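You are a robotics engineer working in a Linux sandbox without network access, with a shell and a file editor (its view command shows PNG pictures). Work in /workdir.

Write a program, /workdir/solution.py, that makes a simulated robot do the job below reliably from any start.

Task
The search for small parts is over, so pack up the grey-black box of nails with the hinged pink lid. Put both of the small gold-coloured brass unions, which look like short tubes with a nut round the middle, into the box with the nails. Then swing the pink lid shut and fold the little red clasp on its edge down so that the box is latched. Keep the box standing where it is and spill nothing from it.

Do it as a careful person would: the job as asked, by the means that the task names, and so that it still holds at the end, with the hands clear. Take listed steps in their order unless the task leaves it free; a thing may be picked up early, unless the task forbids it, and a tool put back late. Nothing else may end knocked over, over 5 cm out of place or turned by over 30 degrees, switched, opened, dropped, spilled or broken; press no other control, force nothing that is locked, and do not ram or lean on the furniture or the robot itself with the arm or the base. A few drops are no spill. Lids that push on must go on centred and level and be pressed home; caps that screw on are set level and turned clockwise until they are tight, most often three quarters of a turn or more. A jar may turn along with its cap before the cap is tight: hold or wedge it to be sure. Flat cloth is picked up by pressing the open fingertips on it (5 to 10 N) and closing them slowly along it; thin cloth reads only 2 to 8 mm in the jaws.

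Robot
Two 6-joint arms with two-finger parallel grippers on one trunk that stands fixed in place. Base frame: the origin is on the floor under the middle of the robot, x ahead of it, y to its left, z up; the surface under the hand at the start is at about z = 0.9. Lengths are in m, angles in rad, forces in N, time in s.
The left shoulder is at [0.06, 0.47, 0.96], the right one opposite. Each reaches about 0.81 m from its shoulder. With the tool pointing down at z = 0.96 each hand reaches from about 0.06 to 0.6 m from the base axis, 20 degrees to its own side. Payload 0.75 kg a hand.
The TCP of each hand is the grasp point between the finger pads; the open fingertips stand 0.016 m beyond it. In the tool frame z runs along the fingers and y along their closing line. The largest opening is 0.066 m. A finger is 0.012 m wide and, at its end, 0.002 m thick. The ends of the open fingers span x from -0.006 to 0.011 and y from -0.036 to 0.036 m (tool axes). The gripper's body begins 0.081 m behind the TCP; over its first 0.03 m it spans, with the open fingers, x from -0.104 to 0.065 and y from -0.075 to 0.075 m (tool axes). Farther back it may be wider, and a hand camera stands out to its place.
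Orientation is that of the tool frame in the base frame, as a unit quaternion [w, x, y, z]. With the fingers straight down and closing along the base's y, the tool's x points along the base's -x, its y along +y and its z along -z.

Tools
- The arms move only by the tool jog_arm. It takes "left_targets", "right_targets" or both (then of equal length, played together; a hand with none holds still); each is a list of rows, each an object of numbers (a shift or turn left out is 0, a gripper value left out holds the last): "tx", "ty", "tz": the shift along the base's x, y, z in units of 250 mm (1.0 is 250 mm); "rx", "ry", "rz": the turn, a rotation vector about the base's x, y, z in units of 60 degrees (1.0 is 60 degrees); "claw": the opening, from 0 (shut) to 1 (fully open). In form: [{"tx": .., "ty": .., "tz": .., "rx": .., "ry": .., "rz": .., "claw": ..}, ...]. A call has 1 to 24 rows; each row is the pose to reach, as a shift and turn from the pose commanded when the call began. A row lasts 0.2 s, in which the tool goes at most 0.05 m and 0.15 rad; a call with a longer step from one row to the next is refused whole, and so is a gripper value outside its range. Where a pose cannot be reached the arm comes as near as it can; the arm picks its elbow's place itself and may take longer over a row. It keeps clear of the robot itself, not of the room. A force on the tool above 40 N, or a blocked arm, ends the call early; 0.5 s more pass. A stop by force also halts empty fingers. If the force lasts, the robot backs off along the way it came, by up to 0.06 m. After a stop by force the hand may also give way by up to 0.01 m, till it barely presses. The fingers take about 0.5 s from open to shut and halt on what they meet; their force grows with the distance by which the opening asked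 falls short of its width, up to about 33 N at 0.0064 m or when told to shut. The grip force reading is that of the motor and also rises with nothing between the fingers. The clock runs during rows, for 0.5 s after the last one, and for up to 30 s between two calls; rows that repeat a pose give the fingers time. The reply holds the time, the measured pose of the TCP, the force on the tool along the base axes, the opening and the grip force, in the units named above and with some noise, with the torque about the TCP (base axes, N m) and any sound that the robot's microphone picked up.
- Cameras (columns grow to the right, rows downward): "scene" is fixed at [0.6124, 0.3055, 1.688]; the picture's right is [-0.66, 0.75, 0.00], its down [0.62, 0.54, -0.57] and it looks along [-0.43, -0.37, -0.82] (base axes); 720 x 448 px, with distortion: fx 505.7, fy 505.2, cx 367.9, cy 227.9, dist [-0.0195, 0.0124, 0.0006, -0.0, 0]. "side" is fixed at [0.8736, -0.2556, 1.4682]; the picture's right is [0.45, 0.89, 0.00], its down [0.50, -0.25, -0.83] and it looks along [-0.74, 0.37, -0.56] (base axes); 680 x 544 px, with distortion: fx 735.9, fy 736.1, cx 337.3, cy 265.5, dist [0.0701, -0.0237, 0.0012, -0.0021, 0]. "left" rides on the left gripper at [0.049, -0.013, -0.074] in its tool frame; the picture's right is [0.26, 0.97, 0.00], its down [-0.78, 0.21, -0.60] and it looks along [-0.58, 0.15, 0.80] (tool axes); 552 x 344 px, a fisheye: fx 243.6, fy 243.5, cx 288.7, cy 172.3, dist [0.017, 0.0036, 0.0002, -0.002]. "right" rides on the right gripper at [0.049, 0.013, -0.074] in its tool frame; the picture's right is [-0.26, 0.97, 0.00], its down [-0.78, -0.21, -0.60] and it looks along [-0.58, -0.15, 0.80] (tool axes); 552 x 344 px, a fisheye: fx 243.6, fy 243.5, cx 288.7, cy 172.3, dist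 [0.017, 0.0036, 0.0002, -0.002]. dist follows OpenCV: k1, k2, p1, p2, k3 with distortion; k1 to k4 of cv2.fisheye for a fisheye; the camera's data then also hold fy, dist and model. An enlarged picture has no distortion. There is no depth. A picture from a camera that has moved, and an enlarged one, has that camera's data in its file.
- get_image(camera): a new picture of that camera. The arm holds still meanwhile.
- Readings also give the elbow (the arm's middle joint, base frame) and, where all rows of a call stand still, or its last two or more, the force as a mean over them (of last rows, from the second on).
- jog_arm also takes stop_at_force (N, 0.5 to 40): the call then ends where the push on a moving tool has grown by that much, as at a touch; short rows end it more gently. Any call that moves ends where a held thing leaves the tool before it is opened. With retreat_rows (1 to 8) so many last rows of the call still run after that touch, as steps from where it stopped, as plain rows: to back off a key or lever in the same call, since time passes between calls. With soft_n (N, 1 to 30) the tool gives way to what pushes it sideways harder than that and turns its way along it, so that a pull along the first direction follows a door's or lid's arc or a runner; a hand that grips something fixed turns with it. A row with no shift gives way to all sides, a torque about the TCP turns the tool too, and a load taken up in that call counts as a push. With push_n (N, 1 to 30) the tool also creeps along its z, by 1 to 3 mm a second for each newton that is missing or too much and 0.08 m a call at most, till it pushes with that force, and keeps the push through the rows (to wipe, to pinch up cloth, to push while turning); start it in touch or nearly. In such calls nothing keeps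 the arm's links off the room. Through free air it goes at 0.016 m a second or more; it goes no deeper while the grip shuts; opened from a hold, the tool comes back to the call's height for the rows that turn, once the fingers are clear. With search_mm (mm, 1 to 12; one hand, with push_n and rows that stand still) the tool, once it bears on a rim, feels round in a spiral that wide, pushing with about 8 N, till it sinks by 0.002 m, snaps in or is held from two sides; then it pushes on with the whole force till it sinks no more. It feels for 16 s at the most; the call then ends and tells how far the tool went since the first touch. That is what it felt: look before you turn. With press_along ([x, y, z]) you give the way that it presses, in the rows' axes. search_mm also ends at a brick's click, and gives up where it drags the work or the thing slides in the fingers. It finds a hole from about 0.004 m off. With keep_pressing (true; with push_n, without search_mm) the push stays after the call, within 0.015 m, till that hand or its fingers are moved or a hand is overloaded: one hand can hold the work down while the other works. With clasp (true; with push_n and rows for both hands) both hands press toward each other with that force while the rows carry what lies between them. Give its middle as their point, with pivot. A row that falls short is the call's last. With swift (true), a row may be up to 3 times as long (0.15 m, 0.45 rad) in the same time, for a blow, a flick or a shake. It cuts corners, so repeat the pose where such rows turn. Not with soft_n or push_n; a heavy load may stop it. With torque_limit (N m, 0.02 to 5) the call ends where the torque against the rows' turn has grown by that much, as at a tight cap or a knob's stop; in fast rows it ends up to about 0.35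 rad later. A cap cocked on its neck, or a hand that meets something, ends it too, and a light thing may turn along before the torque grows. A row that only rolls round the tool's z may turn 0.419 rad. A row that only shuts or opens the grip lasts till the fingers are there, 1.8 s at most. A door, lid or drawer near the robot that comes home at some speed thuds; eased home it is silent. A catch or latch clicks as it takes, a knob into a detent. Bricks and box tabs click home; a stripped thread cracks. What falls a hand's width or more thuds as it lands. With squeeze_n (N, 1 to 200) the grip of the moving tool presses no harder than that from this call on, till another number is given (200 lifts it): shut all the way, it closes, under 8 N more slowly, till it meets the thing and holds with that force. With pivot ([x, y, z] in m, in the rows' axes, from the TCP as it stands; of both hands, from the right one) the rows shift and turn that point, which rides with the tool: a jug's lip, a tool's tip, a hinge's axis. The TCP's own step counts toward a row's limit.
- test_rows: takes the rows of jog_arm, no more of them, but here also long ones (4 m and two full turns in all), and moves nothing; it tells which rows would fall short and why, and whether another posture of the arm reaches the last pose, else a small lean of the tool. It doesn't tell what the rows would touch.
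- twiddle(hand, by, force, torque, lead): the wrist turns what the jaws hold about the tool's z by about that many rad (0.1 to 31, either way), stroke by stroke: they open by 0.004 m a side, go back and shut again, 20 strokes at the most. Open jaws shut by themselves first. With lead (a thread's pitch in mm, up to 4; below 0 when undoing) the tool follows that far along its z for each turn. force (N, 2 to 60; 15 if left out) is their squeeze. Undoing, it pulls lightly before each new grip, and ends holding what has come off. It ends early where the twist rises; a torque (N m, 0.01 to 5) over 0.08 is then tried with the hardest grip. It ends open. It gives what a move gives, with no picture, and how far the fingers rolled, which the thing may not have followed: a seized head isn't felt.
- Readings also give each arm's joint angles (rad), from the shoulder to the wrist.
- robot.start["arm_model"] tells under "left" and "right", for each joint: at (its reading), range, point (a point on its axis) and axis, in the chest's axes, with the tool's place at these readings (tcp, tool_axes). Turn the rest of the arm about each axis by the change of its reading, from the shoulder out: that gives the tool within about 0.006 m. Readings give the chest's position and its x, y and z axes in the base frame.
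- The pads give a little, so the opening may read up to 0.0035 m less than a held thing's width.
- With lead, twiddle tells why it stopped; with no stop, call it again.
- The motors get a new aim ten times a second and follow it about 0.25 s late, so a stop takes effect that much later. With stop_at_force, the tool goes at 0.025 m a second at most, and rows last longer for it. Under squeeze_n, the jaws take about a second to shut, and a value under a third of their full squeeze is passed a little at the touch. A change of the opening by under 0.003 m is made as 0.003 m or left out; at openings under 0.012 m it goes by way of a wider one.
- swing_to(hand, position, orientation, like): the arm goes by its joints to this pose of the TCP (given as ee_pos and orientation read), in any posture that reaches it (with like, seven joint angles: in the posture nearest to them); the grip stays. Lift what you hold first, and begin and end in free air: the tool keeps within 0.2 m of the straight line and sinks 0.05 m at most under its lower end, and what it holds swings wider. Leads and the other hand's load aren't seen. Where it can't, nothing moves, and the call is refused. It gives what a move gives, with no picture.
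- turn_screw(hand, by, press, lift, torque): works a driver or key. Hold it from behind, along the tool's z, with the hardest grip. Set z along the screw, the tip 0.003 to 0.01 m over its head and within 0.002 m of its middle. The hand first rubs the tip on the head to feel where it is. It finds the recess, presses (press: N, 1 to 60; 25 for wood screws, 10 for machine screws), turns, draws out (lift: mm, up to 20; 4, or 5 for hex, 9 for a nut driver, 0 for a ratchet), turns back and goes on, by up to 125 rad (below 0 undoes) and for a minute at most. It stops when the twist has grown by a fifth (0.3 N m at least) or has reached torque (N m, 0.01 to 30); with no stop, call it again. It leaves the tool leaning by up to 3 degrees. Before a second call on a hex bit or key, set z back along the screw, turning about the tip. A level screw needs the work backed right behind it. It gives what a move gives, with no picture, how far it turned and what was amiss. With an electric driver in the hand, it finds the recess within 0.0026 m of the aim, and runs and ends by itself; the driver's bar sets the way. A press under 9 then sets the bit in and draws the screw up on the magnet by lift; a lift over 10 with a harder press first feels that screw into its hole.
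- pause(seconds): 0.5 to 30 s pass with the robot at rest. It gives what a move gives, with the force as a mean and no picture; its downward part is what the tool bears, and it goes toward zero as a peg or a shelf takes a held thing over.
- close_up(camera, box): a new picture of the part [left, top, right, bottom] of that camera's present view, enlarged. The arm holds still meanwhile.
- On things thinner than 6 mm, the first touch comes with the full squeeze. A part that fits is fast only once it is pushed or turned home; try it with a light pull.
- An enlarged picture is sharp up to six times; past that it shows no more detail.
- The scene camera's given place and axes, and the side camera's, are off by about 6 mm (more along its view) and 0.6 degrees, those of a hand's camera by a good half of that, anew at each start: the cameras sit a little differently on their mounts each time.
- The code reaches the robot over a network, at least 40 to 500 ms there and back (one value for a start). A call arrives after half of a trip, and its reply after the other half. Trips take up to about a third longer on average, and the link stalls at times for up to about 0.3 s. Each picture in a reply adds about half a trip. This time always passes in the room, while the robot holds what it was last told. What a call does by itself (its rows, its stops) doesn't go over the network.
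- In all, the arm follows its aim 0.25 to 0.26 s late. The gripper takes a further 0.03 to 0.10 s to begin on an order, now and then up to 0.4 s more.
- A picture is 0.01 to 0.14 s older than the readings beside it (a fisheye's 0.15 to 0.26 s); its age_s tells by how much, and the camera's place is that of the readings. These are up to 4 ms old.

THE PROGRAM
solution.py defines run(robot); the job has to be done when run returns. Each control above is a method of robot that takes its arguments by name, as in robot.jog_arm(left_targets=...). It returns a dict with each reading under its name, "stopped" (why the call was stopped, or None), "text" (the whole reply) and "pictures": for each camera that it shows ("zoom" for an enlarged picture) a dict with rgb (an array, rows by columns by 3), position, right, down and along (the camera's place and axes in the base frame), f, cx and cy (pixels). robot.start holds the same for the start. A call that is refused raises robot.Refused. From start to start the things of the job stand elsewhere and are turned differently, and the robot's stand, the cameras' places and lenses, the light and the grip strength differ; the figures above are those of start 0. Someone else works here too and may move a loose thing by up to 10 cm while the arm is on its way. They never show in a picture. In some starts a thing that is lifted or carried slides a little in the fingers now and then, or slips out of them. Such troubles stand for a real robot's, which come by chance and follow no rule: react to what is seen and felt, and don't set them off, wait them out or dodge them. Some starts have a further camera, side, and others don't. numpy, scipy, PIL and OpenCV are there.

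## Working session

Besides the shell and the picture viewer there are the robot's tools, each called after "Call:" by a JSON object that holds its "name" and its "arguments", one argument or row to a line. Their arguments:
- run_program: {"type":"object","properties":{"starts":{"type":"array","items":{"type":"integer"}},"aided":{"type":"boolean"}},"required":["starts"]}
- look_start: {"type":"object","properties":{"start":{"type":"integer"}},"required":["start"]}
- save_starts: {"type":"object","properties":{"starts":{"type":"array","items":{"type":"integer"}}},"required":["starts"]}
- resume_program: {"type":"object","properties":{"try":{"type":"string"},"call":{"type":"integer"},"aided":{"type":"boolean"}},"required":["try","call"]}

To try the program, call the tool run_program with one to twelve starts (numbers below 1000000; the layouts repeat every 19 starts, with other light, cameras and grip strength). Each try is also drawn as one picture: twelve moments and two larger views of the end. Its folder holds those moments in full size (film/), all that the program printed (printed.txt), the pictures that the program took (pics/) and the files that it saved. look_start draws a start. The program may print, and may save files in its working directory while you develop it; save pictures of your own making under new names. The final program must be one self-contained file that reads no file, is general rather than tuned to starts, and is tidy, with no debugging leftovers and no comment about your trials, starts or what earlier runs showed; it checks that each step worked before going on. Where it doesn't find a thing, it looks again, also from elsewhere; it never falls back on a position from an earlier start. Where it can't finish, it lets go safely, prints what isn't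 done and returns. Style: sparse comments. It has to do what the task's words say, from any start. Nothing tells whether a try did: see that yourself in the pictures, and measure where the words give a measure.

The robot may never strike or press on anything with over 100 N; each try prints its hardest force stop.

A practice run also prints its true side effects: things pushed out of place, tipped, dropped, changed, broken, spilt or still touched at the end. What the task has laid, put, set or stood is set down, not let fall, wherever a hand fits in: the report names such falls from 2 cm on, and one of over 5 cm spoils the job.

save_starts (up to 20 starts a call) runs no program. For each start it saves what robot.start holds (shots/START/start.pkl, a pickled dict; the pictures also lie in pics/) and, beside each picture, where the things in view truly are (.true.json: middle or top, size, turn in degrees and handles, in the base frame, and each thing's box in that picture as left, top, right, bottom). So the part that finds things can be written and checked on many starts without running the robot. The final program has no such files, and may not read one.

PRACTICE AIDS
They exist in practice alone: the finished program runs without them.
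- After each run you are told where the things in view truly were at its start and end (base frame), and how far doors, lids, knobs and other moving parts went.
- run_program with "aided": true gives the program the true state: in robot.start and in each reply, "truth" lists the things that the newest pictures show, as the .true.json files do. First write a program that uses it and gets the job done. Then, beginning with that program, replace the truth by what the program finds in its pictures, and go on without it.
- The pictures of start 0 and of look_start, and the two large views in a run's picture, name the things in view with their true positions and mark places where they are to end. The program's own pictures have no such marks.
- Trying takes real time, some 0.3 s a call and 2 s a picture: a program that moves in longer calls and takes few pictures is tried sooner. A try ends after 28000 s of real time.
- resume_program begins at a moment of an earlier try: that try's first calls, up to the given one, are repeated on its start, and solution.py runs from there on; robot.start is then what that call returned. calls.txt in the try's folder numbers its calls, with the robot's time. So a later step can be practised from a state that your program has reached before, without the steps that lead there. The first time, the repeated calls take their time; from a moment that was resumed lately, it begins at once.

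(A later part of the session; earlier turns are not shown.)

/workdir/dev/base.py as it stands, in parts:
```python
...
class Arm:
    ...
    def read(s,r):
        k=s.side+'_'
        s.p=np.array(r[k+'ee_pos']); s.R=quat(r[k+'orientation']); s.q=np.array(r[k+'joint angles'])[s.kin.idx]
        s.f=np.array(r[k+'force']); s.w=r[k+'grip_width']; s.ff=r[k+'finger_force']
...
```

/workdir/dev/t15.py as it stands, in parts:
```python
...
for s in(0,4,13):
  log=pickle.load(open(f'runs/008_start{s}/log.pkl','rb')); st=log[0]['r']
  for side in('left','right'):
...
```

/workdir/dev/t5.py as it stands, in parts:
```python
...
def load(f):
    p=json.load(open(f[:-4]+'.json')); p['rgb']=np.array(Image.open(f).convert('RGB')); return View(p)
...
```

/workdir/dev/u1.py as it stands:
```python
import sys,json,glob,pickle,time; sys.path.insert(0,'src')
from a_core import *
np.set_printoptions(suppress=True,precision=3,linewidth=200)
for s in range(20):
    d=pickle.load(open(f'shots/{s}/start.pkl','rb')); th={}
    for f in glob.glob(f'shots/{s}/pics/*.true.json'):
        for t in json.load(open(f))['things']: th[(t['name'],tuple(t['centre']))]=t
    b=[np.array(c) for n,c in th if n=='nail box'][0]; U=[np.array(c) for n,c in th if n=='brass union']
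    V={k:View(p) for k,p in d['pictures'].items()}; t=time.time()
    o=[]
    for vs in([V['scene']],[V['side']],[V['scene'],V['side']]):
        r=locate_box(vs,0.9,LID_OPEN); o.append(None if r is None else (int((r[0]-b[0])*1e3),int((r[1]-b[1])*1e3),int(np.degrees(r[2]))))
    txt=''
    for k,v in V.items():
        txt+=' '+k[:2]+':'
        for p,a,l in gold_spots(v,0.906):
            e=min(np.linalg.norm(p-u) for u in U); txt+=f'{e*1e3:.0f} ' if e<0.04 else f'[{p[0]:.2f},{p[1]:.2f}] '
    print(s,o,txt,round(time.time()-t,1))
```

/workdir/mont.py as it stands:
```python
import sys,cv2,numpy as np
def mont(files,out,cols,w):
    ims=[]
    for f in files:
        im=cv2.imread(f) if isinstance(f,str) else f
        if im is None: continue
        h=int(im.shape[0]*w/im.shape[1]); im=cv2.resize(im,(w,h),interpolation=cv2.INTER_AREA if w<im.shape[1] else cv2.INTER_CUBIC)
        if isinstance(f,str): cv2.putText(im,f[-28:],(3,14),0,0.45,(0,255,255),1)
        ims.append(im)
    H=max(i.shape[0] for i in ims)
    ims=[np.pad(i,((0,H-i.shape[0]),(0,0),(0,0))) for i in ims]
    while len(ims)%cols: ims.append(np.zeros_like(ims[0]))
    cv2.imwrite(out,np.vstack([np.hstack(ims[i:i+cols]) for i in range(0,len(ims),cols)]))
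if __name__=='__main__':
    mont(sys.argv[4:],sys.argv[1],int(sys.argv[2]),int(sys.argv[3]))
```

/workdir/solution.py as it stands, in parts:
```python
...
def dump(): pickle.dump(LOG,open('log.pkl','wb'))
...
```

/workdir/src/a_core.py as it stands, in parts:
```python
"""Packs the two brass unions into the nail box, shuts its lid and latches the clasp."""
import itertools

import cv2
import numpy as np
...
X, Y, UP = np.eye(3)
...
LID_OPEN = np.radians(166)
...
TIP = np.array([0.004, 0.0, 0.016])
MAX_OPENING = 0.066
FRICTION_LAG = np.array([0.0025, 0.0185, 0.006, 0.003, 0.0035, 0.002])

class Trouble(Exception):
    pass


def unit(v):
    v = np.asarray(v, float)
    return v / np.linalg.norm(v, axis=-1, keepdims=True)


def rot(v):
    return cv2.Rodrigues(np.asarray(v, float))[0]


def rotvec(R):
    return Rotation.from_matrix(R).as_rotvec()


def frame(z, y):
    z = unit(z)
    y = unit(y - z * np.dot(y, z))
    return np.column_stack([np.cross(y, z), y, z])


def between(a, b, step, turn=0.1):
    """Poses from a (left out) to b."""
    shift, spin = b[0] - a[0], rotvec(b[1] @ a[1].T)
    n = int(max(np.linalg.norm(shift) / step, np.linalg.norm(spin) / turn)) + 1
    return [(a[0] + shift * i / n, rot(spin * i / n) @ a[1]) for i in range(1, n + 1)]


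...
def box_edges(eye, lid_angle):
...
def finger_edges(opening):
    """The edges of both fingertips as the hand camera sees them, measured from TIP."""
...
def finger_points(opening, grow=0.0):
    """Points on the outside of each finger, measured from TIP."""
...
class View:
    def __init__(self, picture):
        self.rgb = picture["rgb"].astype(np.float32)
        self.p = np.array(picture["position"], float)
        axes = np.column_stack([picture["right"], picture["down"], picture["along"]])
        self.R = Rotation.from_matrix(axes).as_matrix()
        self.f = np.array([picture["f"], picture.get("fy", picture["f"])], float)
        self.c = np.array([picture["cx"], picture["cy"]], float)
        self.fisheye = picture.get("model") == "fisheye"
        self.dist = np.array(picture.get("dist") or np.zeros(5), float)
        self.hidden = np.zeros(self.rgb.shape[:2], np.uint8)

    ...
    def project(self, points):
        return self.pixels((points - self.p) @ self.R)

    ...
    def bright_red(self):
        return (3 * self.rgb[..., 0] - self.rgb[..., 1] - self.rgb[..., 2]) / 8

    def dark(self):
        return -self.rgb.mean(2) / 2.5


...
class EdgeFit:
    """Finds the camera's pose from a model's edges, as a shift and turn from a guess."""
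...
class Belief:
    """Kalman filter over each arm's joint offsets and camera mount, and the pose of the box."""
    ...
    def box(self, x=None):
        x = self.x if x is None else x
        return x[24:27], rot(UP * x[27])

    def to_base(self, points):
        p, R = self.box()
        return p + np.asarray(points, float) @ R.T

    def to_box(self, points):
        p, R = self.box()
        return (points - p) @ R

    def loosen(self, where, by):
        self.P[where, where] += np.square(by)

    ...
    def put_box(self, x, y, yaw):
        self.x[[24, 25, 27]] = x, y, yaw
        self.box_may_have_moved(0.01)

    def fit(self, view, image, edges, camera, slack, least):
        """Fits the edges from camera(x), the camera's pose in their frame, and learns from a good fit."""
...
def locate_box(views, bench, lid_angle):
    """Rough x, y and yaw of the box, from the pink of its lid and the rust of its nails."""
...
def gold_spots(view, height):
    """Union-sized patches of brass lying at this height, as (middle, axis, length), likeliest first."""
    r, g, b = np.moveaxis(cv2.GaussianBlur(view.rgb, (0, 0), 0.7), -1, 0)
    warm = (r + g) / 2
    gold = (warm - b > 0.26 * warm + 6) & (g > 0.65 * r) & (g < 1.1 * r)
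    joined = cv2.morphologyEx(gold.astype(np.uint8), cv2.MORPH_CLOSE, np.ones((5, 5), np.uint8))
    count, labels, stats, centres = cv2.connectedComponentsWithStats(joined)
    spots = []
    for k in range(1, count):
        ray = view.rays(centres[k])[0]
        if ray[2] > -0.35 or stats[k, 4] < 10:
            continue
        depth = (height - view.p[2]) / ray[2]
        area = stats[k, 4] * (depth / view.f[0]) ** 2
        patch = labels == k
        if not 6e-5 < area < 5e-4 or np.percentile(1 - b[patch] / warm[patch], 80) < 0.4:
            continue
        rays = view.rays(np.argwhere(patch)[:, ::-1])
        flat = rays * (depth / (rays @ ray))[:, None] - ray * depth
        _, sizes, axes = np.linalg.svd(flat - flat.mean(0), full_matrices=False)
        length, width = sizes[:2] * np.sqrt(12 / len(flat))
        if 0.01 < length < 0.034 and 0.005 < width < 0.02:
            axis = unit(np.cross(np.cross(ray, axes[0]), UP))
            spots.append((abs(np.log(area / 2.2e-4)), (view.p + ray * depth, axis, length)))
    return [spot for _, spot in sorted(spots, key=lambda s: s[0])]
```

```bash
cd /workdir; sed -i 's/np.array(picture.get("dist") or np.zeros(5), float)/np.array(picture.get("dist", np.zeros(5)), float)/' src/a_core.py; python3 dev/u1.py
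```

```text
0 [(-10, -5, 0), (5, -1, 0), (5, -1, 0)]  sc:[0.66,-0.32] 5 11  ri:[0.64,-0.31] 15 30  le:11 8  si:11 11  0.7
1 [(-3, 6, 0), (-10, -1, 0), (-7, 6, 0)]  sc:7 9  ri:22 27 [0.72,-0.34]  le:30 [0.57,-0.16]  si:[0.66,-0.35] 9 [0.59,-0.04] 4  0.7
2 [(-7, -1, 0), (1, 2, 0), (-3, 2, 0)]  sc:4 7  ri:20 18 [0.69,-0.30]  le:10 [0.75,-0.32]  si:[0.70,-0.25] 1 2 [0.67,-0.32]  0.7
3 [(1, 6, 0), (1, -5, 0), (1, 2, 0)]  sc:[0.79,-0.32] 5  ri:11 [0.68,-0.30]  le:19 27  si:5 3  0.7
4 [(-19, -19, 0), (-3, 0, 0), (-7, -7, 0)]  sc:16 28  ri:10 [0.74,-0.36] 20  le:28 14  si:7 3  0.7
5 [(1, -1, 0), (-3, -1, 0), (1, -1, 0)]  sc:9 [0.66,-0.06] 7 [0.68,-0.33]  ri:29 [0.64,-0.44] [0.61,-0.27] [0.25,0.18]  le:34 6  si:3 4  0.7
6 [(-7, -1, 0), (-3, 2, 0), (-3, 2, 0)]  sc:2 12  ri:12 14 [0.23,0.23] [0.63,-0.34]  le:14 10  si:5 2 [0.65,0.75]  0.7
7 [(1, 2, 0), (9, 2, 0), (5, -1, 0)]  sc:3 6  ri:14  le:13  si:11 13  0.7
8 [(6, 0, 0), (2, -3, 0), (2, -3, 0)]  sc:7 [0.68,-0.38] 8  ri:14 [0.26,0.15] 18  le:12 10  si:5 4  0.7
9 [(1, -13, 0), (5, -9, 0), (1, -13, 0)]  sc:15 14  ri:17 2  le:11 13 [1.00,0.16]  si:11 9  0.7
10 [(0, 8, 0), (-11, 0, 0), (-3, 0, 0)]  sc:2 [0.73,-0.37] 13  ri:15 [0.67,-0.36]  le: si:7 9  0.7
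11 [(-10, 2, 0), (-10, -1, 0), (-10, 2, 0)]  sc:11 6  ri:13 21 [0.71,0.20]  le:24 7  si:5 9  0.7
12 [(-14, 24, 0), (-3, 0, 0), (-14, 20, 0)]  sc:30 [0.65,-0.34] 22 [0.62,-0.09]  ri:33 25 [0.59,-0.34] [0.69,-0.36]  le:[0.69,0.67]  si:2 7  0.7
13 [(5, 10, 0), (-10, 2, 0), (1, 6, 0)]  sc:13 14  ri:16 [0.39,0.15] [0.69,-0.51]  le:38 32 [0.58,-0.04]  si:7 9  0.8
14 [(-10, -13, 0), (-14, 2, 0), (-10, -9, 0)]  sc:15  ri:34 14 [0.69,-0.30]  le:[0.58,-0.05] 19 16  si:12 13  0.8
15 [(-3, -5, 0), (-7, 6, 0), (-7, -1, 0)]  sc:7 5 [0.68,-0.34]  ri:5  le:26  si:9 6  0.7
16 [(15, 16, 0), (0, 0, 0), (7, 4, 0)]  sc:23 32  ri:11 13 [0.67,-0.37]  le:4 [0.77,0.66]  si:6 3  0.7
17 [(1, 2, 0), (5, -13, 0), (5, -5, 0)]  sc:4 4  ri:23 1 [0.65,-0.31]  le:[0.37,-0.32] 34  si:11 [0.17,0.50]  0.8
18 [(3, 12, 0), (0, 4, 0), (3, 4, 0)]  sc:12 7 [0.73,-0.36] [1.01,0.03]  ri:[0.93,0.04] [0.66,-0.37] 17  le:18 20  si:7 5  0.8
19 [(-10, -5, 0), (-7, 6, 0), (-7, 2, 0)]  sc:11 9  ri:16 32 [0.64,-0.31]  le:[0.55,-0.05] 19 16  si:9 [0.66,-0.33] 5  0.8
```

```bash
cd /workdir; cat > dev/u2.py <<'E'
import sys,json,glob,pickle,time; sys.path.insert(0,'src'); sys.path.insert(0,'.')
from a_core import *
from mont import mont
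T=[];F=[]
def crop(v,p):
    u=v.project(p); k=v.f[0]/np.linalg.norm(p-v.p)*0.05
    M=np.array([[k/80,0,u[0]-k/2],[0,k/80,u[1]-k/2]]); return cv2.warpAffine(v.rgb[...,::-1].astype(np.uint8),M,(80,80),flags=cv2.WARP_INVERSE_MAP|cv2.INTER_CUBIC)
for s in range(20):
    d=pickle.load(open(f'shots/{s}/start.pkl','rb')); th={}
    for f in glob.glob(f'shots/{s}/pics/*.true.json'):
        for t in json.load(open(f))['things']: th[(t['name'],tuple(t['centre']))]=t
    U=[np.array(c) for n,c in th if n=='brass union']
    for k,pic in d['pictures'].items():
        v=View(pic)
        for p,a,l in gold_spots(v,0.906):
            e=min(np.linalg.norm(p-u) for u in U); im=crop(v,p); cv2.putText(im,f'{s}{k[:2]} {l*1e3:.0f}',(1,10),0,0.35,(0,255,0))
            (T if e<0.05 else F).append(im)
print(len(T),len(F))
mont(T[::2][:72]+F[:54],'v/a.png',18,80)
E
python3 dev/u2.py
```

```text
142 48
```

View /workdir/v/a.png

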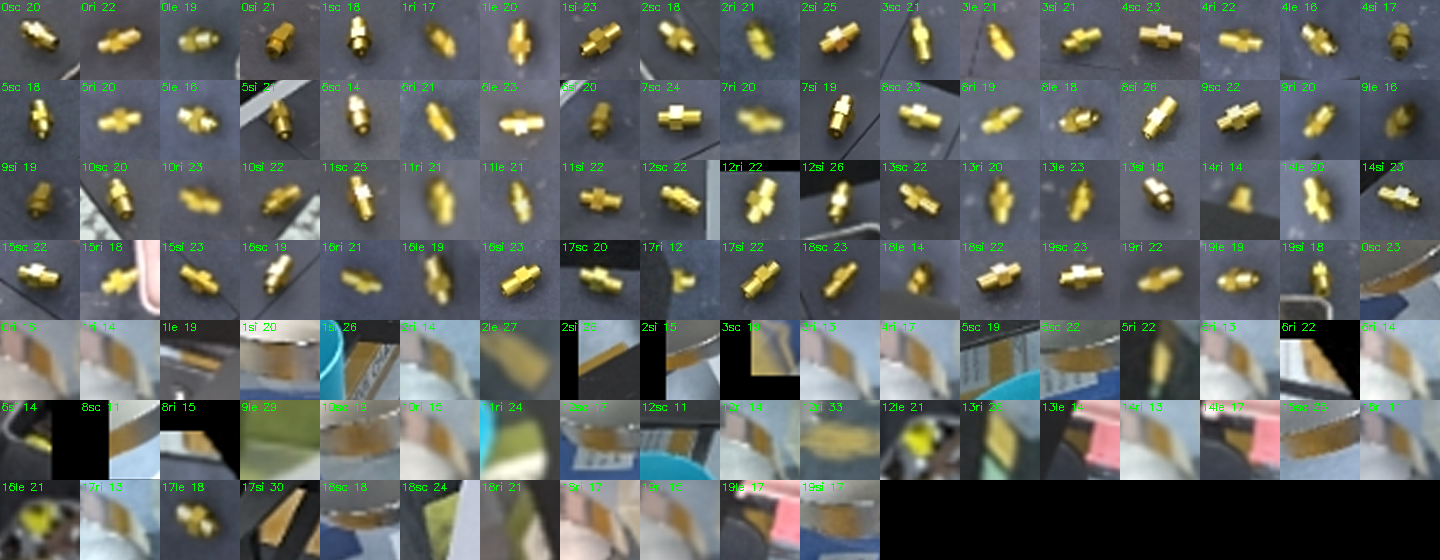

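```bash
cd /workdir; python3 - <<'E'
s=open('src/a_core.py').read()
s=s.replace("spots.append((abs(np.log(area / 2.2e-4)), (view.p + ray * depth, axis, length)))","""n=int(0.012*view.f[0]/depth); ring=(cv2.dilate(patch.astype(np.uint8),np.ones((2*n+1,2*n+1),np.uint8))>0)&~(cv2.dilate(patch.astype(np.uint8),np.ones((5,5),np.uint8))>0)
            spots.append((abs(np.log(area / 2.2e-4)), (view.p + ray * depth, axis, length,np.percentile(1 - b[patch] / warm[patch], 80),np.mean(g[ring]<125),np.median(g[patch]/r[patch]),area*1e6)))""")
open('dev/tmpcore.py','w').write(s)
E
cat > dev/u3.py <<'E'
import sys,json,glob,pickle,time; sys.path.insert(0,'dev'); sys.path.insert(0,'.')
from tmpcore import *
np.set_printoptions(suppress=True,precision=2,linewidth=200)
T=[];F=[]
for s in range(20):
    d=pickle.load(open(f'shots/{s}/start.pkl','rb')); th={}
    for f in glob.glob(f'shots/{s}/pics/*.true.json'):
        for t in json.load(open(f))['things']: th[(t['name'],tuple(t['centre']))]=t
    U=[np.array(c) for n,c in th if n=='brass union']
    for k,pic in d['pictures'].items():
        v=View(pic)
        for p,a,l,*f in gold_spots(v,0.906):
            e=min(np.linalg.norm(p-u) for u in U); (T if e<0.07 else F).append(f+[v.fisheye])
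T=np.array(T);F=np.array(F)
for n,A in(('true fixed',T[T[:,4]==0]),('true hand',T[T[:,4]==1]),('false',F)): print(n,len(A)); print(np.percentile(A[:,:4],[0,5,25,50,75,95,100],axis=0).T)
print(F[(F[:,0]>0.5)&(F[:,1]>0.6)])
E
python3 dev/u3.py
```

```text
true fixed 77
[[  0.43   0.49   0.57   0.61   0.65   0.69   0.78]
 [  0.53   0.8    0.97   0.99   1.     1.     1.  ]
 [  0.81   0.86   0.88   0.9    0.92   0.95   0.96]
 [107.59 143.15 208.87 253.21 304.75 329.07 352.26]]
true hand 67
[[  0.44   0.46   0.52   0.56   0.59   0.62   0.66]
 [  0.63   0.74   0.98   1.     1.     1.     1.  ]
 [  0.8    0.85   0.9    0.92   0.94   0.96   0.97]
 [ 73.11 133.21 226.49 258.54 296.37 354.16 421.81]]
false 46
[[  0.4    0.41   0.44   0.47   0.52   0.6    0.77]
 [  0.     0.     0.03   0.57   0.74   1.     1.  ]
 [  0.77   0.8    0.83   0.85   0.91   1.04   1.1 ]
 [ 77.29 106.65 139.66 196.35 309.69 470.93 481.49]]
[[  0.51   0.75   0.8  237.06   0.  ]
 [  0.51   0.62   0.88 263.82   0.  ]
 [  0.52   0.66   0.83 332.37   0.  ]
 [  0.53   1.     0.99 170.38   0.  ]
 [  0.77   0.98   1.02 395.24   1.  ]
 [  0.68   0.99   0.99 387.79   1.  ]]
```

```bash
cd /workdir; python3 - <<'E'
s=open('src/a_core.py').read()
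s=s.replace("""        patch = labels == k
        if not 6e-5 < area < 5e-4 or np.percentile(1 - b[patch] / warm[patch], 80) < 0.4:
            continue
""","""        if not 6e-5 < area < 5e-4:
            continue
        patch = labels == k
        richness = np.percentile(1 - b[patch] / warm[patch], 80)
""")
s=s.replace("""        if 0.01 < length < 0.034 and 0.005 < width < 0.02:
            axis = unit(np.cross(np.cross(ray, axes[0]), UP))
            spots.append((abs(np.log(area / 2.2e-4)), (view.p + ray * depth, axis, length)))
    return [spot for _, spot in sorted(spots, key=lambda s: s[0])]
""","""        if richness > 0.4 and 0.01 < length < 0.034 and 0.005 < width < 0.02:
            size = 2 * int(0.012 * view.f[0] / depth) + 3
            around = (cv2.dilate(patch.astype(np.uint8), np.ones((size, size), np.uint8)) > 0) & ~patch
            doubt = 10 * max(0, 0.55 - richness) + 3 * np.mean(g[around] > 130) + abs(np.log(area / 2.5e-4))
            spots.append(Spot(view.p + ray * depth, unit(np.cross(np.cross(ray, axes[0]), UP)), doubt))
    return spots
""")
s=s.replace('''    """Union-sized patches of brass lying at this height, as (middle, axis, length), likeliest first."""''','''    """Union-sized patches of brass, taken to lie at this height."""''')
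s=s.replace("import itertools\n","import itertools\nfrom collections import namedtuple\n")
s=s.replace("""class Trouble(Exception):
    pass
""","""Spot = namedtuple("Spot", "middle axis doubt")


class Trouble(Exception):
    pass
""").replace("0.002])\n\n\nSpot","0.002])\n\nSpot")
open('src/a_core.py','w').write(s)
E
cat > src/b_arm.py <<'E'

# ---------------------------------------------------------------- moving

class Arm:
    """One arm's kinematics and readings, and the pose that it was last told."""

    def __init__(self, start, side, belief):
        self.side, self.belief = side, belief
        self.first = 0 if side == "left" else 12
        model = start["arm_model"][side]
        chest, origin = np.array(start["chest axes"], float).T, np.array(start["chest position"], float)
        self.joints = [i for i, axis in enumerate(model["axis"]) if np.linalg.norm(axis) > 0.5]
        self.zero, self.limits, points, axes = (
            np.array(model[key], float)[self.joints] for key in ("at", "range", "point", "axis"))
        self.points, self.axes = points @ chest.T + origin, unit(axes @ chest.T)
        self.tool = Rotation.from_matrix(chest @ np.array(model["tool_axes"], float).T).as_matrix()
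        self.tip = chest @ model["tcp"] + origin + self.tool @ TIP
        self.base, self.shoulder = self.points[0], self.points[1]
        self.read(start)
        self.told = self.chain(self.q)[:2]
        self.claw = 1.0
        view = View(start["pictures"][side])
        self.mount = (view.p - self.told[0]) @ self.told[1], self.told[1].T @ view.R

    def read(self, reply):
        self.q = np.array(reply[self.side + "_joint angles"], float)[self.joints]
        self.opening = reply[self.side + "_grip_width"]
        self.force = np.array(reply[self.side + "_force"], float)

    def chain(self, q):
        R, t, points, axes = np.eye(3), np.zeros(3), [], []
        for point, axis, angle in zip(self.points, self.axes, q - self.zero):
            points.append(R @ point + t)
            axes.append(R @ axis)
            R = R @ rot(axis * angle)
            t = points[-1] - R @ point
        return R @ self.tip + t, R @ self.tool, np.array(points), np.array(axes)

    def pose(self, q=None, x=None):
        x = self.belief.x if x is None else x
        return self.chain((self.q if q is None else q) + x[self.first:self.first + 6])[:2]

    def camera_on_hand(self, x):
        error = x[self.first + 6:self.first + 12]
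        return self.mount[0] + error[:3], rot(error[3:]) @ self.mount[1]

    def camera(self, x):
        (p, R), (cp, cR) = self.pose(x=x), self.camera_on_hand(x)
        return p + R @ cp, R @ cR

    def solve(self, p, R, q=None):
        """Joint readings that put the fingertips at this pose, or None if that is out of easy reach."""
        offsets = self.belief.x[self.first:self.first + 6]
        if q is None:
            q = self.zero.copy()
            old, new = self.points[4] - self.base, p - 0.216 * R[:, 2] - self.base
            q[0] += np.arctan2(np.cross(old, new)[2], old[:2] @ new[:2]) * self.axes[0, 2]
            q[1:] = 0.1, 1.3, 0, 1.4, 0
            _, R0, _, axes = self.chain(q)
            q[5] = np.arctan2(np.cross(R0[:, 0], R[:, 0]) @ axes[5], R0[:, 0] @ R[:, 0])
        q = q + offsets
        for _ in range(25):
            p0, R0, points, axes = self.chain(q)
            miss = np.r_[p - p0, cv2.Rodrigues(R @ R0.T)[0].ravel()]
            if np.abs(miss).max() < 1e-4:
                q = q - offsets
                inside = np.all((q > self.limits[:, 0] + 0.07) & (q < self.limits[:, 1] - 0.07))
                return q if inside and q[2] > 0.6 and q[4] > 0.2 else None
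            J = np.vstack([np.cross(axes, p0 - points).T, axes.T])
            step = J.T @ np.linalg.solve(J @ J.T + 1e-5 * np.eye(6), miss)
            q = q + step * min(1, 0.5 / np.abs(step).max())
        return None

    def strain(self, poses):
        """How awkward the worst of these poses is; infinite if the arm cannot pass through them."""
        q, worst = None, 0.0
        for p, R in poses:
            q = self.solve(p, R, q)
            if q is None or q[2] < 0.7 or q[4] < 0.3 or abs(q[5]) > 2.85:
                return np.inf
            worst = max(worst, 4 * max(0, 1.05 - q[2]) + 2 * max(0, 0.6 - q[4]) + 0.1 * abs(q[5]))
        return worst

    def path(self, poses, step):
        """Joint readings along straight lines through these poses."""
        path, last = [self.q], self.pose()
        for pose in poses:
            for p, R in between(last, pose, step):
                q = self.solve(p, R, path[-1])
                if q is not None:
                    path.append(q)
            last = pose
        if np.linalg.norm(self.pose(path[-1])[0] - last[0]) > 0.002:
            raise Trouble(f"the {self.side} arm cannot reach a pose that it needs")
        return path[1:] or path

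    def aims(self, path):
        """Leads each joint by the lag that its friction causes."""
        aims, last, way = [], self.q, np.zeros(6)
        for q in path:
            moves = np.abs(q - last) > 0.002
            way, last = np.where(moves, np.sign(q - last), way), np.where(moves, q, last)
            aims.append(q + way * FRICTION_LAG)
        return aims

    def row(self, pose, claw):
        shift = (pose[0] - pose[1] @ TIP - self.told[0] + self.told[1] @ TIP) / 0.25
        spin = rotvec(pose[1] @ self.told[1].T) / (np.pi / 3)
        return dict(zip(("tx", "ty", "tz", "rx", "ry", "rz", "claw"), map(float, (*shift, *spin, claw))))


class Body:
    """The robot: its calls, its pictures and the belief that they build up."""

    def __init__(self, robot):
        self.robot, self.belief = robot, Belief()
        self.arms = [Arm(robot.start, side, self.belief) for side in ("left", "right")]
        self.fixed = [name for name in ("scene", "side") if name in robot.start["pictures"]]
        self.lid_angle = LID_OPEN
        self.clicked = False

    @property
    def bench(self):
        return self.belief.x[26]

    def take(self, reply):
        for arm in self.arms:
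            arm.read(reply)
        self.clicked |= any("click" in line for line in reply["text"].split("\n") if line.startswith("heard"))
        return reply

    def drive(self, aims, hold=1, claws=None):
        """Plays lists of joint aims, one list an arm. Returns False if the robot stopped early."""
        poses = {arm: [arm.told] + [arm.chain(q)[:2] for q in qs] for arm, qs in aims.items()}
        rows = []
        for i in range(max(map(len, aims.values()))):
            parts = {arm: between(ps[min(i, len(ps) - 1)], ps[min(i + 1, len(ps) - 1)], 0.042, 0.13)
                     for arm, ps in poses.items()}
            for k in range(max(map(len, parts.values()))):
                rows.append({arm: (ps[min(k, len(ps) - 1)], claws[i] if claws else arm.claw) for arm, ps in parts.items()})
        rows += rows[-1:] * hold
        for i in range(0, len(rows), 22):
            part = rows[i:i + 22]
            reply = self.take(self.robot.jog_arm(
                **{arm.side + "_targets": [arm.row(*row[arm]) for row in part] for arm in aims}))
            for arm in aims:
                arm.told = arm.chain(arm.q)[:2] if reply["stopped"] else part[-1][arm][0]
                arm.claw = part[-1][arm][1]
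            if reply["stopped"]:
                return False
        return True

    def follow(self, paths, free=True, **options):
        aims = {arm: arm.aims(path) for arm, path in paths.items()}
        if not self.drive(aims, **options):
            return False
        if free:
            for arm, path in paths.items():
                arm.told = arm.chain(aims[arm][-1] + 0.8 * (arm.q - path[-1]))[:2]
        return True

    def move(self, arm, poses, step=0.015, tolerance=None, **options):
        if not self.follow({arm: arm.path(poses, step)}, **options):
            return False
        for _ in range(4 if tolerance else 0):
            if np.linalg.norm(arm.pose()[0] - poses[-1][0]) < tolerance:
                break
            if not self.follow({arm: arm.path(poses[-1:], 0.005)}, **options):
                return False
        return True

    def overhead(self, arm, p, R):
        """A path to this pose that keeps well over everything on the bench."""
        level = self.bench + 0.11
        p0, R0 = arm.pose()
        path = arm.path([(p0 + UP * (level - p0[2]), R0)], 0.02) if p0[2] < level - 0.02 else [arm.q]
        above = p + UP * max(0, level - p[2])
        q0, q1 = path[-1], arm.solve(above, R)
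        if q1 is None:
            raise Trouble(f"the {arm.side} arm cannot reach a pose that it needs")
        p0 = arm.pose(q0)[0]
        n = int(max(np.linalg.norm(above - p0) / 0.025, np.abs(q1 - q0).max() / 0.1)) + 1
        for s in np.arange(1, n + 1) / n:
            q = q0 + s * (q1 - q0)
            straight = arm.solve(p0 + s * (above - p0), arm.pose(q)[1], q)
            path.append(q if straight is None else straight)
        return path

    def travel(self, arm, p, R, opening=None, tolerance=0.004):
        path = self.overhead(arm, p, R)
        if opening is not None:
            arm.claw = opening / MAX_OPENING
        if not (self.follow({arm: path}) and self.move(arm, [(p, R)], tolerance=tolerance)):
            raise Trouble(f"the {arm.side} arm was stopped on its way")

    def grip(self, arm, opening):
        arm.claw = min(1.0, opening / MAX_OPENING)
        self.take(self.robot.jog_arm(**{arm.side + "_targets": [arm.row(arm.told, arm.claw)] * 3}))

    def park(self, *arms):
        paths = {}
        for arm in arms:
            p = np.array([arm.base[0] + 0.22, 0.85 * arm.base[1], self.bench + 0.2])
            if np.linalg.norm(arm.pose()[0] - p) > 0.04:
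                paths[arm] = self.overhead(arm, p, frame(-UP, Y))
        if paths and not self.follow(paths):
            raise Trouble("an arm was stopped on its way back")

    def picture(self, name):
        return View(self.take(self.robot.get_image(camera=name))["pictures"][name])

    def look(self, arm):
        """A hand camera's picture, which also refines the belief; tells whether the box was found in it."""
        view, belief = self.picture(arm.side), self.belief
        if arm.opening > MAX_OPENING - 0.002:
            edges = finger_edges(arm.opening)
            belief.fit(view, view.dark(), lambda eye: edges, arm.camera_on_hand, (0.0005, 0.001), 35)
        view.p, view.R = arm.camera_on_hand(belief.x)
        for points in finger_points(arm.opening, 0.003):
            cv2.fillConvexPoly(view.hidden, cv2.convexHull(view.project(points).astype(np.int32)), 1)

        def camera(x):
            (p, R), (box_p, box_R) = arm.camera(x), belief.box(x)
            return (p - box_p) @ box_R, box_R.T @ R

        belief.loosen(np.arange(6) + arm.first, 0.0007)
        found = belief.fit(view, view.bright_red(), lambda eye: box_edges(eye, self.lid_angle),
                           camera, (0.0006, 0.002), 55)
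        view.p, view.R = arm.camera(belief.x)
        return view, found

E
cat > dev/wrap.py <<'E'

import pickle as _pk
class _Spy:
    def __init__(s,robot): s._r=robot; s.start=robot.start; s.Refused=robot.Refused; s.log=[('start',{},dict(robot.start))]
    def __getattr__(s,name):
        def call(**k):
            r=getattr(s._r,name)(**k); s.log.append((name,k,r))
            extra=[l for l in r['text'].split('\n') if l.startswith('heard') or r['stopped'] and not l.startswith(('left','right','chest','time'))]
            if extra: print('   >>',len(s.log)-1,extra)
            return r
        return call
_run=run
def run(robot):
    np.set_printoptions(suppress=True,linewidth=200,precision=4)
    spy=_Spy(robot)
    try: _run(spy)
    finally: _pk.dump(spy.log,open('log.pkl','wb'))
E
cat > dev/e6.py <<'E'
def run(robot):
    B=Body(robot); L,R=B.arms
    B.belief.put_box(*locate_box([View(robot.start['pictures'][n]) for n in B.fixed],B.bench,LID_OPEN))
    B.park(L,R); rng=np.random.default_rng(0)
    for arm,s in((L,1),(R,-1)):
        for p,z,y in(([-0.02,0.05,0.2],[0.1,-0.2,-1],[0,1,0]),([-0.02,0.03,0.12],[0.1,-0.3,-1],[0,1,0]),([0.04,0.12,0.1],[0,-0.7,-1],[1,0,0])):
            m=np.array([1,s,1]); P=B.belief.to_base(p*m); T=frame(z*m,y*m*s)
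            B.travel(arm,P,T,tolerance=None); e=arm.pose()[0]-P
            v,f=B.look(arm); print(arm.side,f,(e*1e3).round(1),B.belief.x[24:],np.degrees(B.belief.x[arm.first:arm.first+6]).round(1),(B.belief.x[arm.first+6:arm.first+9]*1e3).round(1),[s.middle for s in gold_spots(v,B.bench+0.006) if s.doubt<1.5])
        for k in range(5):
            Q=P+rng.uniform(-1,1,3)*0.025; out=[]
            for i in range(4):
                B.move(arm,[(Q,T)],step=0.008); out.append(((arm.pose()[0]-Q)*1e3).round(1))
            print('  ',*out)
        B.park(arm)
E
cat src/a_core.py src/b_arm.py dev/e6.py dev/wrap.py > solution.py
```

```text
(no output)
```

Call:
{"name": "run_program", "arguments": {
  "starts": [4]
}}

```text
start 4: the program crashed; ended at 4 s after 1 calls; force stops 0; side effects: none; picture: runs/009_start4/film.png
truly, at the start (base frame, m): brass union middle [0.434, 0.201, 0.906], turned -63.0 degrees; nail box middle [0.408, -0.08, 0.917], turned -90.0 degrees; brass union middle [0.403, -0.255, 0.906], turned -116.0 degrees; nail box lid middle [0.504, -0.08, 0.935], turned to 166.0 degrees (shut 0.0, open 166.0); nail box clasp middle [0.557, -0.08, 0.953], turned to 60.0 degrees (shut 0.0, open 60.0); rusty nail middle [0.382, -0.143, 0.906], turned -87.0 degrees; rusty nail middle [0.393, -0.146, 0.91], turned -120.0 degrees; rusty nail middle [0.387, -0.129, 0.91], turned -128.0 degrees; rusty nail middle [0.391, -0.144, 0.906], turned 91.0 degrees; rusty nail middle [0.407, -0.145, 0.913], turned 116.0 degrees; rusty nail middle [0.405, -0.136, 0.909], turned 67.0 degrees; rusty nail middle [0.414, -0.142, 0.913], turned -69.0 degrees; rusty nail middle [0.397, -0.136, 0.906], turned -82.0 degrees; rusty nail middle [0.401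, -0.141, 0.906], turned -84.0 degrees; rusty nail middle [0.411, -0.141, 0.91], turned -104.0 degrees; rusty nail middle [0.425, -0.145, 0.912], turned 96.0 degrees
truly, at the end (base frame, m): brass union middle [0.434, 0.201, 0.906], turned -63.0 degrees; nail box middle [0.408, -0.08, 0.917], turned -90.0 degrees; brass union middle [0.403, -0.255, 0.906], turned -116.0 degrees; nail box lid middle [0.504, -0.08, 0.935], turned to 166.0 degrees (shut 0.0, open 166.0); nail box clasp middle [0.557, -0.08, 0.953], turned to 60.0 degrees (shut 0.0, open 60.0); vice jaw middle [0.284, -0.7, 0.97], slid to 0.0 (shut 0.0, open 0.08); rusty nail middle [0.393, -0.146, 0.91], turned -120.0 degrees; rusty nail middle [0.391, -0.144, 0.906], turned 91.0 degrees; rusty nail middle [0.382, -0.143, 0.906], turned -87.0 degrees; rusty nail middle [0.407, -0.145, 0.913], turned 116.0 degrees; vice screw bar middle [0.21, -0.7, 0.946], turned to 0.0 degrees (shut 0.0, open 200.0); rusty nail middle [0.425, -0.145, 0.912], turned 96.0 degrees; rusty nail middle [0.414, -0.142, 0.913], turned -69.0 degrees; rusty nail middle [0.401, -0.141, 0.906], turned -84.0 degrees; rusty nail middle [0.405, -0.136, 0.909], turned 67.0 degrees; rusty nail middle [0.411, -0.141, 0.91], turned -104.0 degrees
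truly, parts that move: nail box lid turns from 0 (shut) to 166 (open) degrees: 166 at the start, 166 to 166 on the way, 166 at the end; nail box clasp turns from 0 (shut) to 60 (open) degrees: 60 at the start, 60 to 60 on the way, 60 at the end; vice jaw slides from 0 (shut) to 80 (open) mm: 0 at the start, 0 to 0 on the way, 0 at the end; vice screw bar turns from 0 (shut) to 200 (open) degrees: 0 at the start, 0 to 0 on the way, 0 at the end
Traceback (most recent call last):
  File "solution.py", line 617, in run
    try: _run(spy)
         ~~~~^^^^^
  File "solution.py", line 594, in run
    B.travel(arm,P,T,tolerance=None); e=arm.pose()[0]-P
    ~~~~~~~~^^^^^^^^^^^^^^^^^^^^^^^^
  File "solution.py", line 545, in travel
    path = self.overhead(arm, p, R)
  File "solution.py", line 535, in overhead
    raise Trouble(f"the {arm.side} arm cannot reach a pose that it needs")
<run_path>.Trouble: the left arm cannot reach a pose that it needs
```

```bash
cd /workdir; cat > dev/u4.py <<'E'
import sys,pickle,time
exec(open('src/a_core.py').read()+open('src/b_arm.py').read())
np.set_printoptions(suppress=True,precision=1,linewidth=220)
oldbest=EdgeFit.best; last=[]
def best(s): r=oldbest(s); last.append(r); return r
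EdgeFit.best=best
for s in(0,4,13):
    log=pickle.load(open(f'runs/008_start{s}/log.pkl','rb')); st=log[0]['r']
    class F: start=st
    B=Body(F); B.belief.put_box(*locate_box([View(st['pictures'][n]) for n in B.fixed],B.bench,LID_OPEN))
    for e in log:
        if e['kind']=='pic' and e['tag']=='view':
            arm=B.arms[e['cam']=='right']; arm.q=e['q']; arm.opening=0.066; B.picture=lambda n:View(e['pic']); last.clear(); t=time.time()
            a=B.belief.to_box(arm.pose()[0]+0.08*arm.pose()[1][:,2]); v,f=B.look(arm); b=B.belief.to_box(arm.pose()[0]+0.08*arm.pose()[1][:,2])
            print(s,arm.side,f,'fingers',last[0][:2],'box',last[1][:2],'change',(b-a)*1e3,'box',B.belief.x[24:27]*1e3,np.degrees(B.belief.x[27]).round(1),np.degrees(B.belief.x[arm.first:arm.first+6]),B.belief.x[arm.first+6:arm.first+9]*1e3,round(time.time()-t,1))
E
python3 dev/u4.py
```

```text
0 left True fingers (67, np.int64(68)) box (111, np.int64(123)) change [ 4.9 -8.2  0.7] box [364.7 -29.  900.3] 0.8 [ 0.2  0.2 -0.2 -0.8 -1.3 -1. ] [ 1.6  4.4 -0.3] 0.2
0 left True fingers (65, np.int64(68)) box (104, np.int64(116)) change [-0.2 -0.8  0.7] box [366.  -29.6 900.1] 1.4 [ 0.3  0.2 -0.3 -1.  -1.6 -0.4] [ 1.5  4.2 -0.3] 0.2
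0 left True fingers (61, np.int64(68)) box (106, np.int64(112)) change [-1.6  0.3  0.3] box [365.2 -27.9 901.1] 0.5 [ 0.3 -0.1 -0.1 -1.  -1.4 -1.3] [ 1.4  4.2 -0.3] 0.2
0 left True fingers (60, np.int64(68)) box (80, np.int64(106)) change [-0.7  0.3 -0.3] box [364.8 -26.9 902.2] -0.0 [ 0.3 -0.4  0.2 -1.  -1.5 -1.9] [ 1.2  4.1 -0.4] 0.2
0 left True fingers (65, np.int64(68)) box (119, np.int64(125)) change [ 0.9 -0.6  0.9] box [364.7 -27.1 902.4] -0.0 [ 0.3 -0.3 -0.1 -1.1 -1.3 -1.8] [ 1.2  4.4 -0.4] 0.2
0 left True fingers (61, np.int64(68)) box (78, np.int64(86)) change [-0.2  0.1 -0.3] box [364.7 -27.1 902.7] -0.1 [ 0.3 -0.3 -0.  -1.1 -1.3 -1.8] [ 1.2  4.4 -0.4] 0.2
0 left True fingers (56, np.int64(68)) box (86, np.int64(98)) change [-0.1  0.1 -0.2] box [364.8 -27.1 902.9] -0.1 [ 0.3 -0.3 -0.1 -1.1 -1.3 -1.9] [ 1.2  4.4 -0.4] 0.2
0 right True fingers (68, np.int64(68)) box (121, np.int64(131)) change [ 9.1 -6.   0.4] box [359.8 -30.2 902.7] -0.7 [-0.4  0.1 -0.4 -0.8  1.4 -1.3] [-2.5 -0.   6. ] 0.2
0 right True fingers (67, np.int64(68)) box (100, np.int64(112)) change [ 0.3 -0.1  0.2] box [359.2 -30.9 902.3] -0.7 [-0.4  0.3 -0.7 -0.9  1.8 -1.2] [-2.5 -0.1  6. ] 0.2
0 right True fingers (66, np.int64(68)) box (105, np.int64(111)) change [-1.3  0.7 -0.1] box [356.6 -33.3 901.8] -1.0 [-0.1 -0.  -0.2 -1.1  2.2 -0.4] [-2.5 -0.4  6. ] 0.2
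0 right True fingers (66, np.int64(68)) box (106, np.int64(109)) change [-0.8 -0.3 -1. ] box [355.8 -34.2 901.7] -1.1 [ 0.  -0.5  0.4 -1.3  1.8 -0.2] [-2.7 -0.4  5.9] 0.2
0 right True fingers (68, np.int64(68)) box (106, np.int64(114)) change [0.7 0.3 0.6] box [356.1 -34.4 901.2] -1.0 [-0.  -0.3  0.3 -1.4  1.9 -0.3] [-2.7 -0.5  5.9] 0.2
0 right True fingers (66, np.int64(68)) box (88, np.int64(96)) change [-0.6  0.2 -0.3] box [356.7 -34.3 901.1] -0.9 [-0.1 -0.2  0.1 -1.3  2.  -0.4] [-2.7 -0.6  5.9] 0.2
0 right True fingers (64, np.int64(68)) box (97, np.int64(101)) change [-0.6  0.3  0.1] box [356.7 -34.4 901. ] -0.9 [-0.  -0.2  0.1 -1.3  2.  -0.4] [-2.7 -0.6  5.9] 0.2
4 left True fingers (59, np.int64(68)) box (108, np.int64(120)) change [ -7.8 -11.9   8.7] box [404.4 -86.7 900.6] -1.8 [ 0.3 -0.1 -0.2  2.3 -1.1  0.2] [ 2.9  1.1 -9.4] 0.2
4 left True fingers (64, np.int64(68)) box (96, np.int64(104)) change [ 0.1  2.  -1.7] box [402.9 -86.2 901.7] -1.5 [ 0.2 -0.4  0.4  2.8 -1.2  0.1] [ 2.6  0.9 -9.6] 0.2
4 left True fingers (65, np.int64(68)) box (74, np.int64(89)) change [ 0.7  0.7 -0.2] box [402.8 -86.3 902.3] -1.4 [ 0.1 -0.5  0.5  2.7 -1.2  0.2] [ 2.6  1.1 -9.6] 0.2
4 right True fingers (62, np.int64(68)) box (119, np.int64(126)) change [-9.3 -9.3  0.8] box [405.3 -84.2 902.5] -1.1 [-0.7 -0.6  0.5  1.3  1.6  2.2] [-1.9  0.3  2.1] 0.2
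4 right True fingers (66, np.int64(68)) box (98, np.int64(109)) change [ 0.2 -1.1 -0. ] box [405.9 -84.  902.2] -1.0 [-1.  -0.7  0.7  1.4  1.3  1.9] [-1.9  0.3  2.1] 0.2
4 right True fingers (67, np.int64(68)) box (102, np.int64(111)) change [-0.7  0.3  0.2] box [405.5 -84.5 902.3] -1.0 [-1.  -0.8  0.8  1.5  1.5  1.8] [-1.7  0.4  2.3] 0.2
4 right True fingers (59, np.int64(68)) box (120, np.int64(124)) change [-0.5 -0.2 -0.5] box [405.5 -84.9 902.2] -0.9 [-1.  -0.9  1.   1.4  1.4  1.8] [-1.8  0.3  2.2] 0.2
4 right True fingers (65, np.int64(68)) box (99, np.int64(110)) change [1.3 1.4 2.3] box [406.9 -84.1 901.5] -0.9 [-1.  -0.4  0.2  1.2  1.7  1.9] [-1.8  0.1  2.3] 0.2
4 right True fingers (67, np.int64(68)) box (90, np.int64(98)) change [-0.5  0.3 -0.2] box [407.3 -84.2 901.3] -0.8 [-1.  -0.3  0.1  1.3  1.8  1.8] [-1.8  0.   2.2] 0.2
4 right True fingers (65, np.int64(68)) box (93, np.int64(97)) change [-0.2 -0.4 -0.2] box [407.7 -84.  901.2] -0.8 [-1.  -0.2  0.   1.3  1.8  1.7] [-1.8  0.   2.2] 0.2
13 left True fingers (66, np.int64(68)) box (115, np.int64(125)) change [-5.5 -3.9  0.3] box [363.1 -31.9 901.3] 1.5 [-0.   0.   0.1  1.7 -2.  -0. ] [ 2.9 -0.1  3.1] 0.2
13 left True fingers (64, np.int64(68)) box (103, np.int64(114)) change [0.1 0.5 0.9] box [364.  -34.  900.7] 1.2 [-0.1  0.   0.1  1.7 -2.4 -0.5] [ 2.8 -0.3  3.1] 0.2
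13 left True fingers (59, np.int64(68)) box (97, np.int64(111)) change [-1.5  0.5  0.6] box [362.8 -33.2 901.1] -0.0 [-0.1 -0.2  0.3  1.9 -2.3 -1.6] [ 2.8 -0.3  3.2] 0.2
13 left True fingers (59, np.int64(68)) box (93, np.int64(120)) change [-0.1  0.6  0.4] box [362.7 -33.4 901. ] -0.7 [-0.1 -0.2  0.3  2.  -2.4 -2.4] [ 2.6 -0.4  3.2] 0.2
13 left True fingers (66, np.int64(68)) box (100, np.int64(113)) change [ 0.7 -0.8  1.2] box [363.2 -33.7 901. ] -0.7 [-0.1 -0.1 -0.1  1.9 -2.2 -2.3] [ 2.6 -0.2  3.1] 0.2
13 left True fingers (55, np.int64(68)) box (70, np.int64(88)) change [ 0.4  0.6 -0.5] box [363.3 -33.9 901.2] -0.5 [-0.2 -0.  -0.1  1.8 -2.2 -2.1] [ 2.6 -0.2  3.1] 0.2
13 left True fingers (60, np.int64(68)) box (98, np.int64(98)) change [-0.5 -0.8 -0.1] box [362.9 -33.2 901.9] -0.5 [-0.1 -0.2  0.1  1.9 -2.2 -2.1] [ 2.6 -0.3  3.1] 0.2
13 right True fingers (62, np.int64(68)) box (117, np.int64(127)) change [ 2.6 10.9  2.2] box [368.3 -30.2 901.9] 0.2 [ 0.4  0.2 -0.2 -0.7 -2.9  3.9] [ 0.1  2.2 -1.3] 0.2
13 right True fingers (64, np.int64(68)) box (102, np.int64(112)) change [-0.  -0.2  0.1] box [368.9 -29.9 901.8] 0.2 [ 0.3  0.3 -0.3 -0.5 -2.9  3.7] [ 0.1  2.4 -1.3] 0.2
13 right True fingers (66, np.int64(68)) box (95, np.int64(105)) change [-0.3  0.7  0.6] box [368.3 -30.7 901.4] 0.2 [ 0.3  0.1 -0.  -0.5 -3.   3.8] [ 0.1  2.8 -1.1] 0.2
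13 right True fingers (68, np.int64(68)) box (111, np.int64(113)) change [-0.6  0.4 -0.2] box [367.2 -31.8 901.2] 0.1 [ 0.5 -0.3  0.4 -0.6 -3.2  4. ] [-0.1  2.8 -1.1] 0.2
13 right True fingers (67, np.int64(68)) box (109, np.int64(114)) change [ 0.7 -0.2 -0.1] box [367.3 -32.2 900.9] 0.1 [ 0.4 -0.2  0.4 -0.6 -3.1  3.9] [-0.1  2.8 -1.1] 0.2
13 right True fingers (67, np.int64(68)) box (83, np.int64(91)) change [-0.1  0.1 -0.2] box [367.5 -32.  900.8] 0.1 [ 0.4 -0.1  0.3 -0.6 -3.   3.9] [-0.1  2.8 -1.2] 0.2
13 right True fingers (60, np.int64(68)) box (90, np.int64(90)) change [-0.6  0.3 -0.1] box [367.5 -32.1 900.9] 0.2 [ 0.4 -0.1  0.3 -0.5 -3.   3.8] [-0.1  2.8 -1.2] 0.2
```

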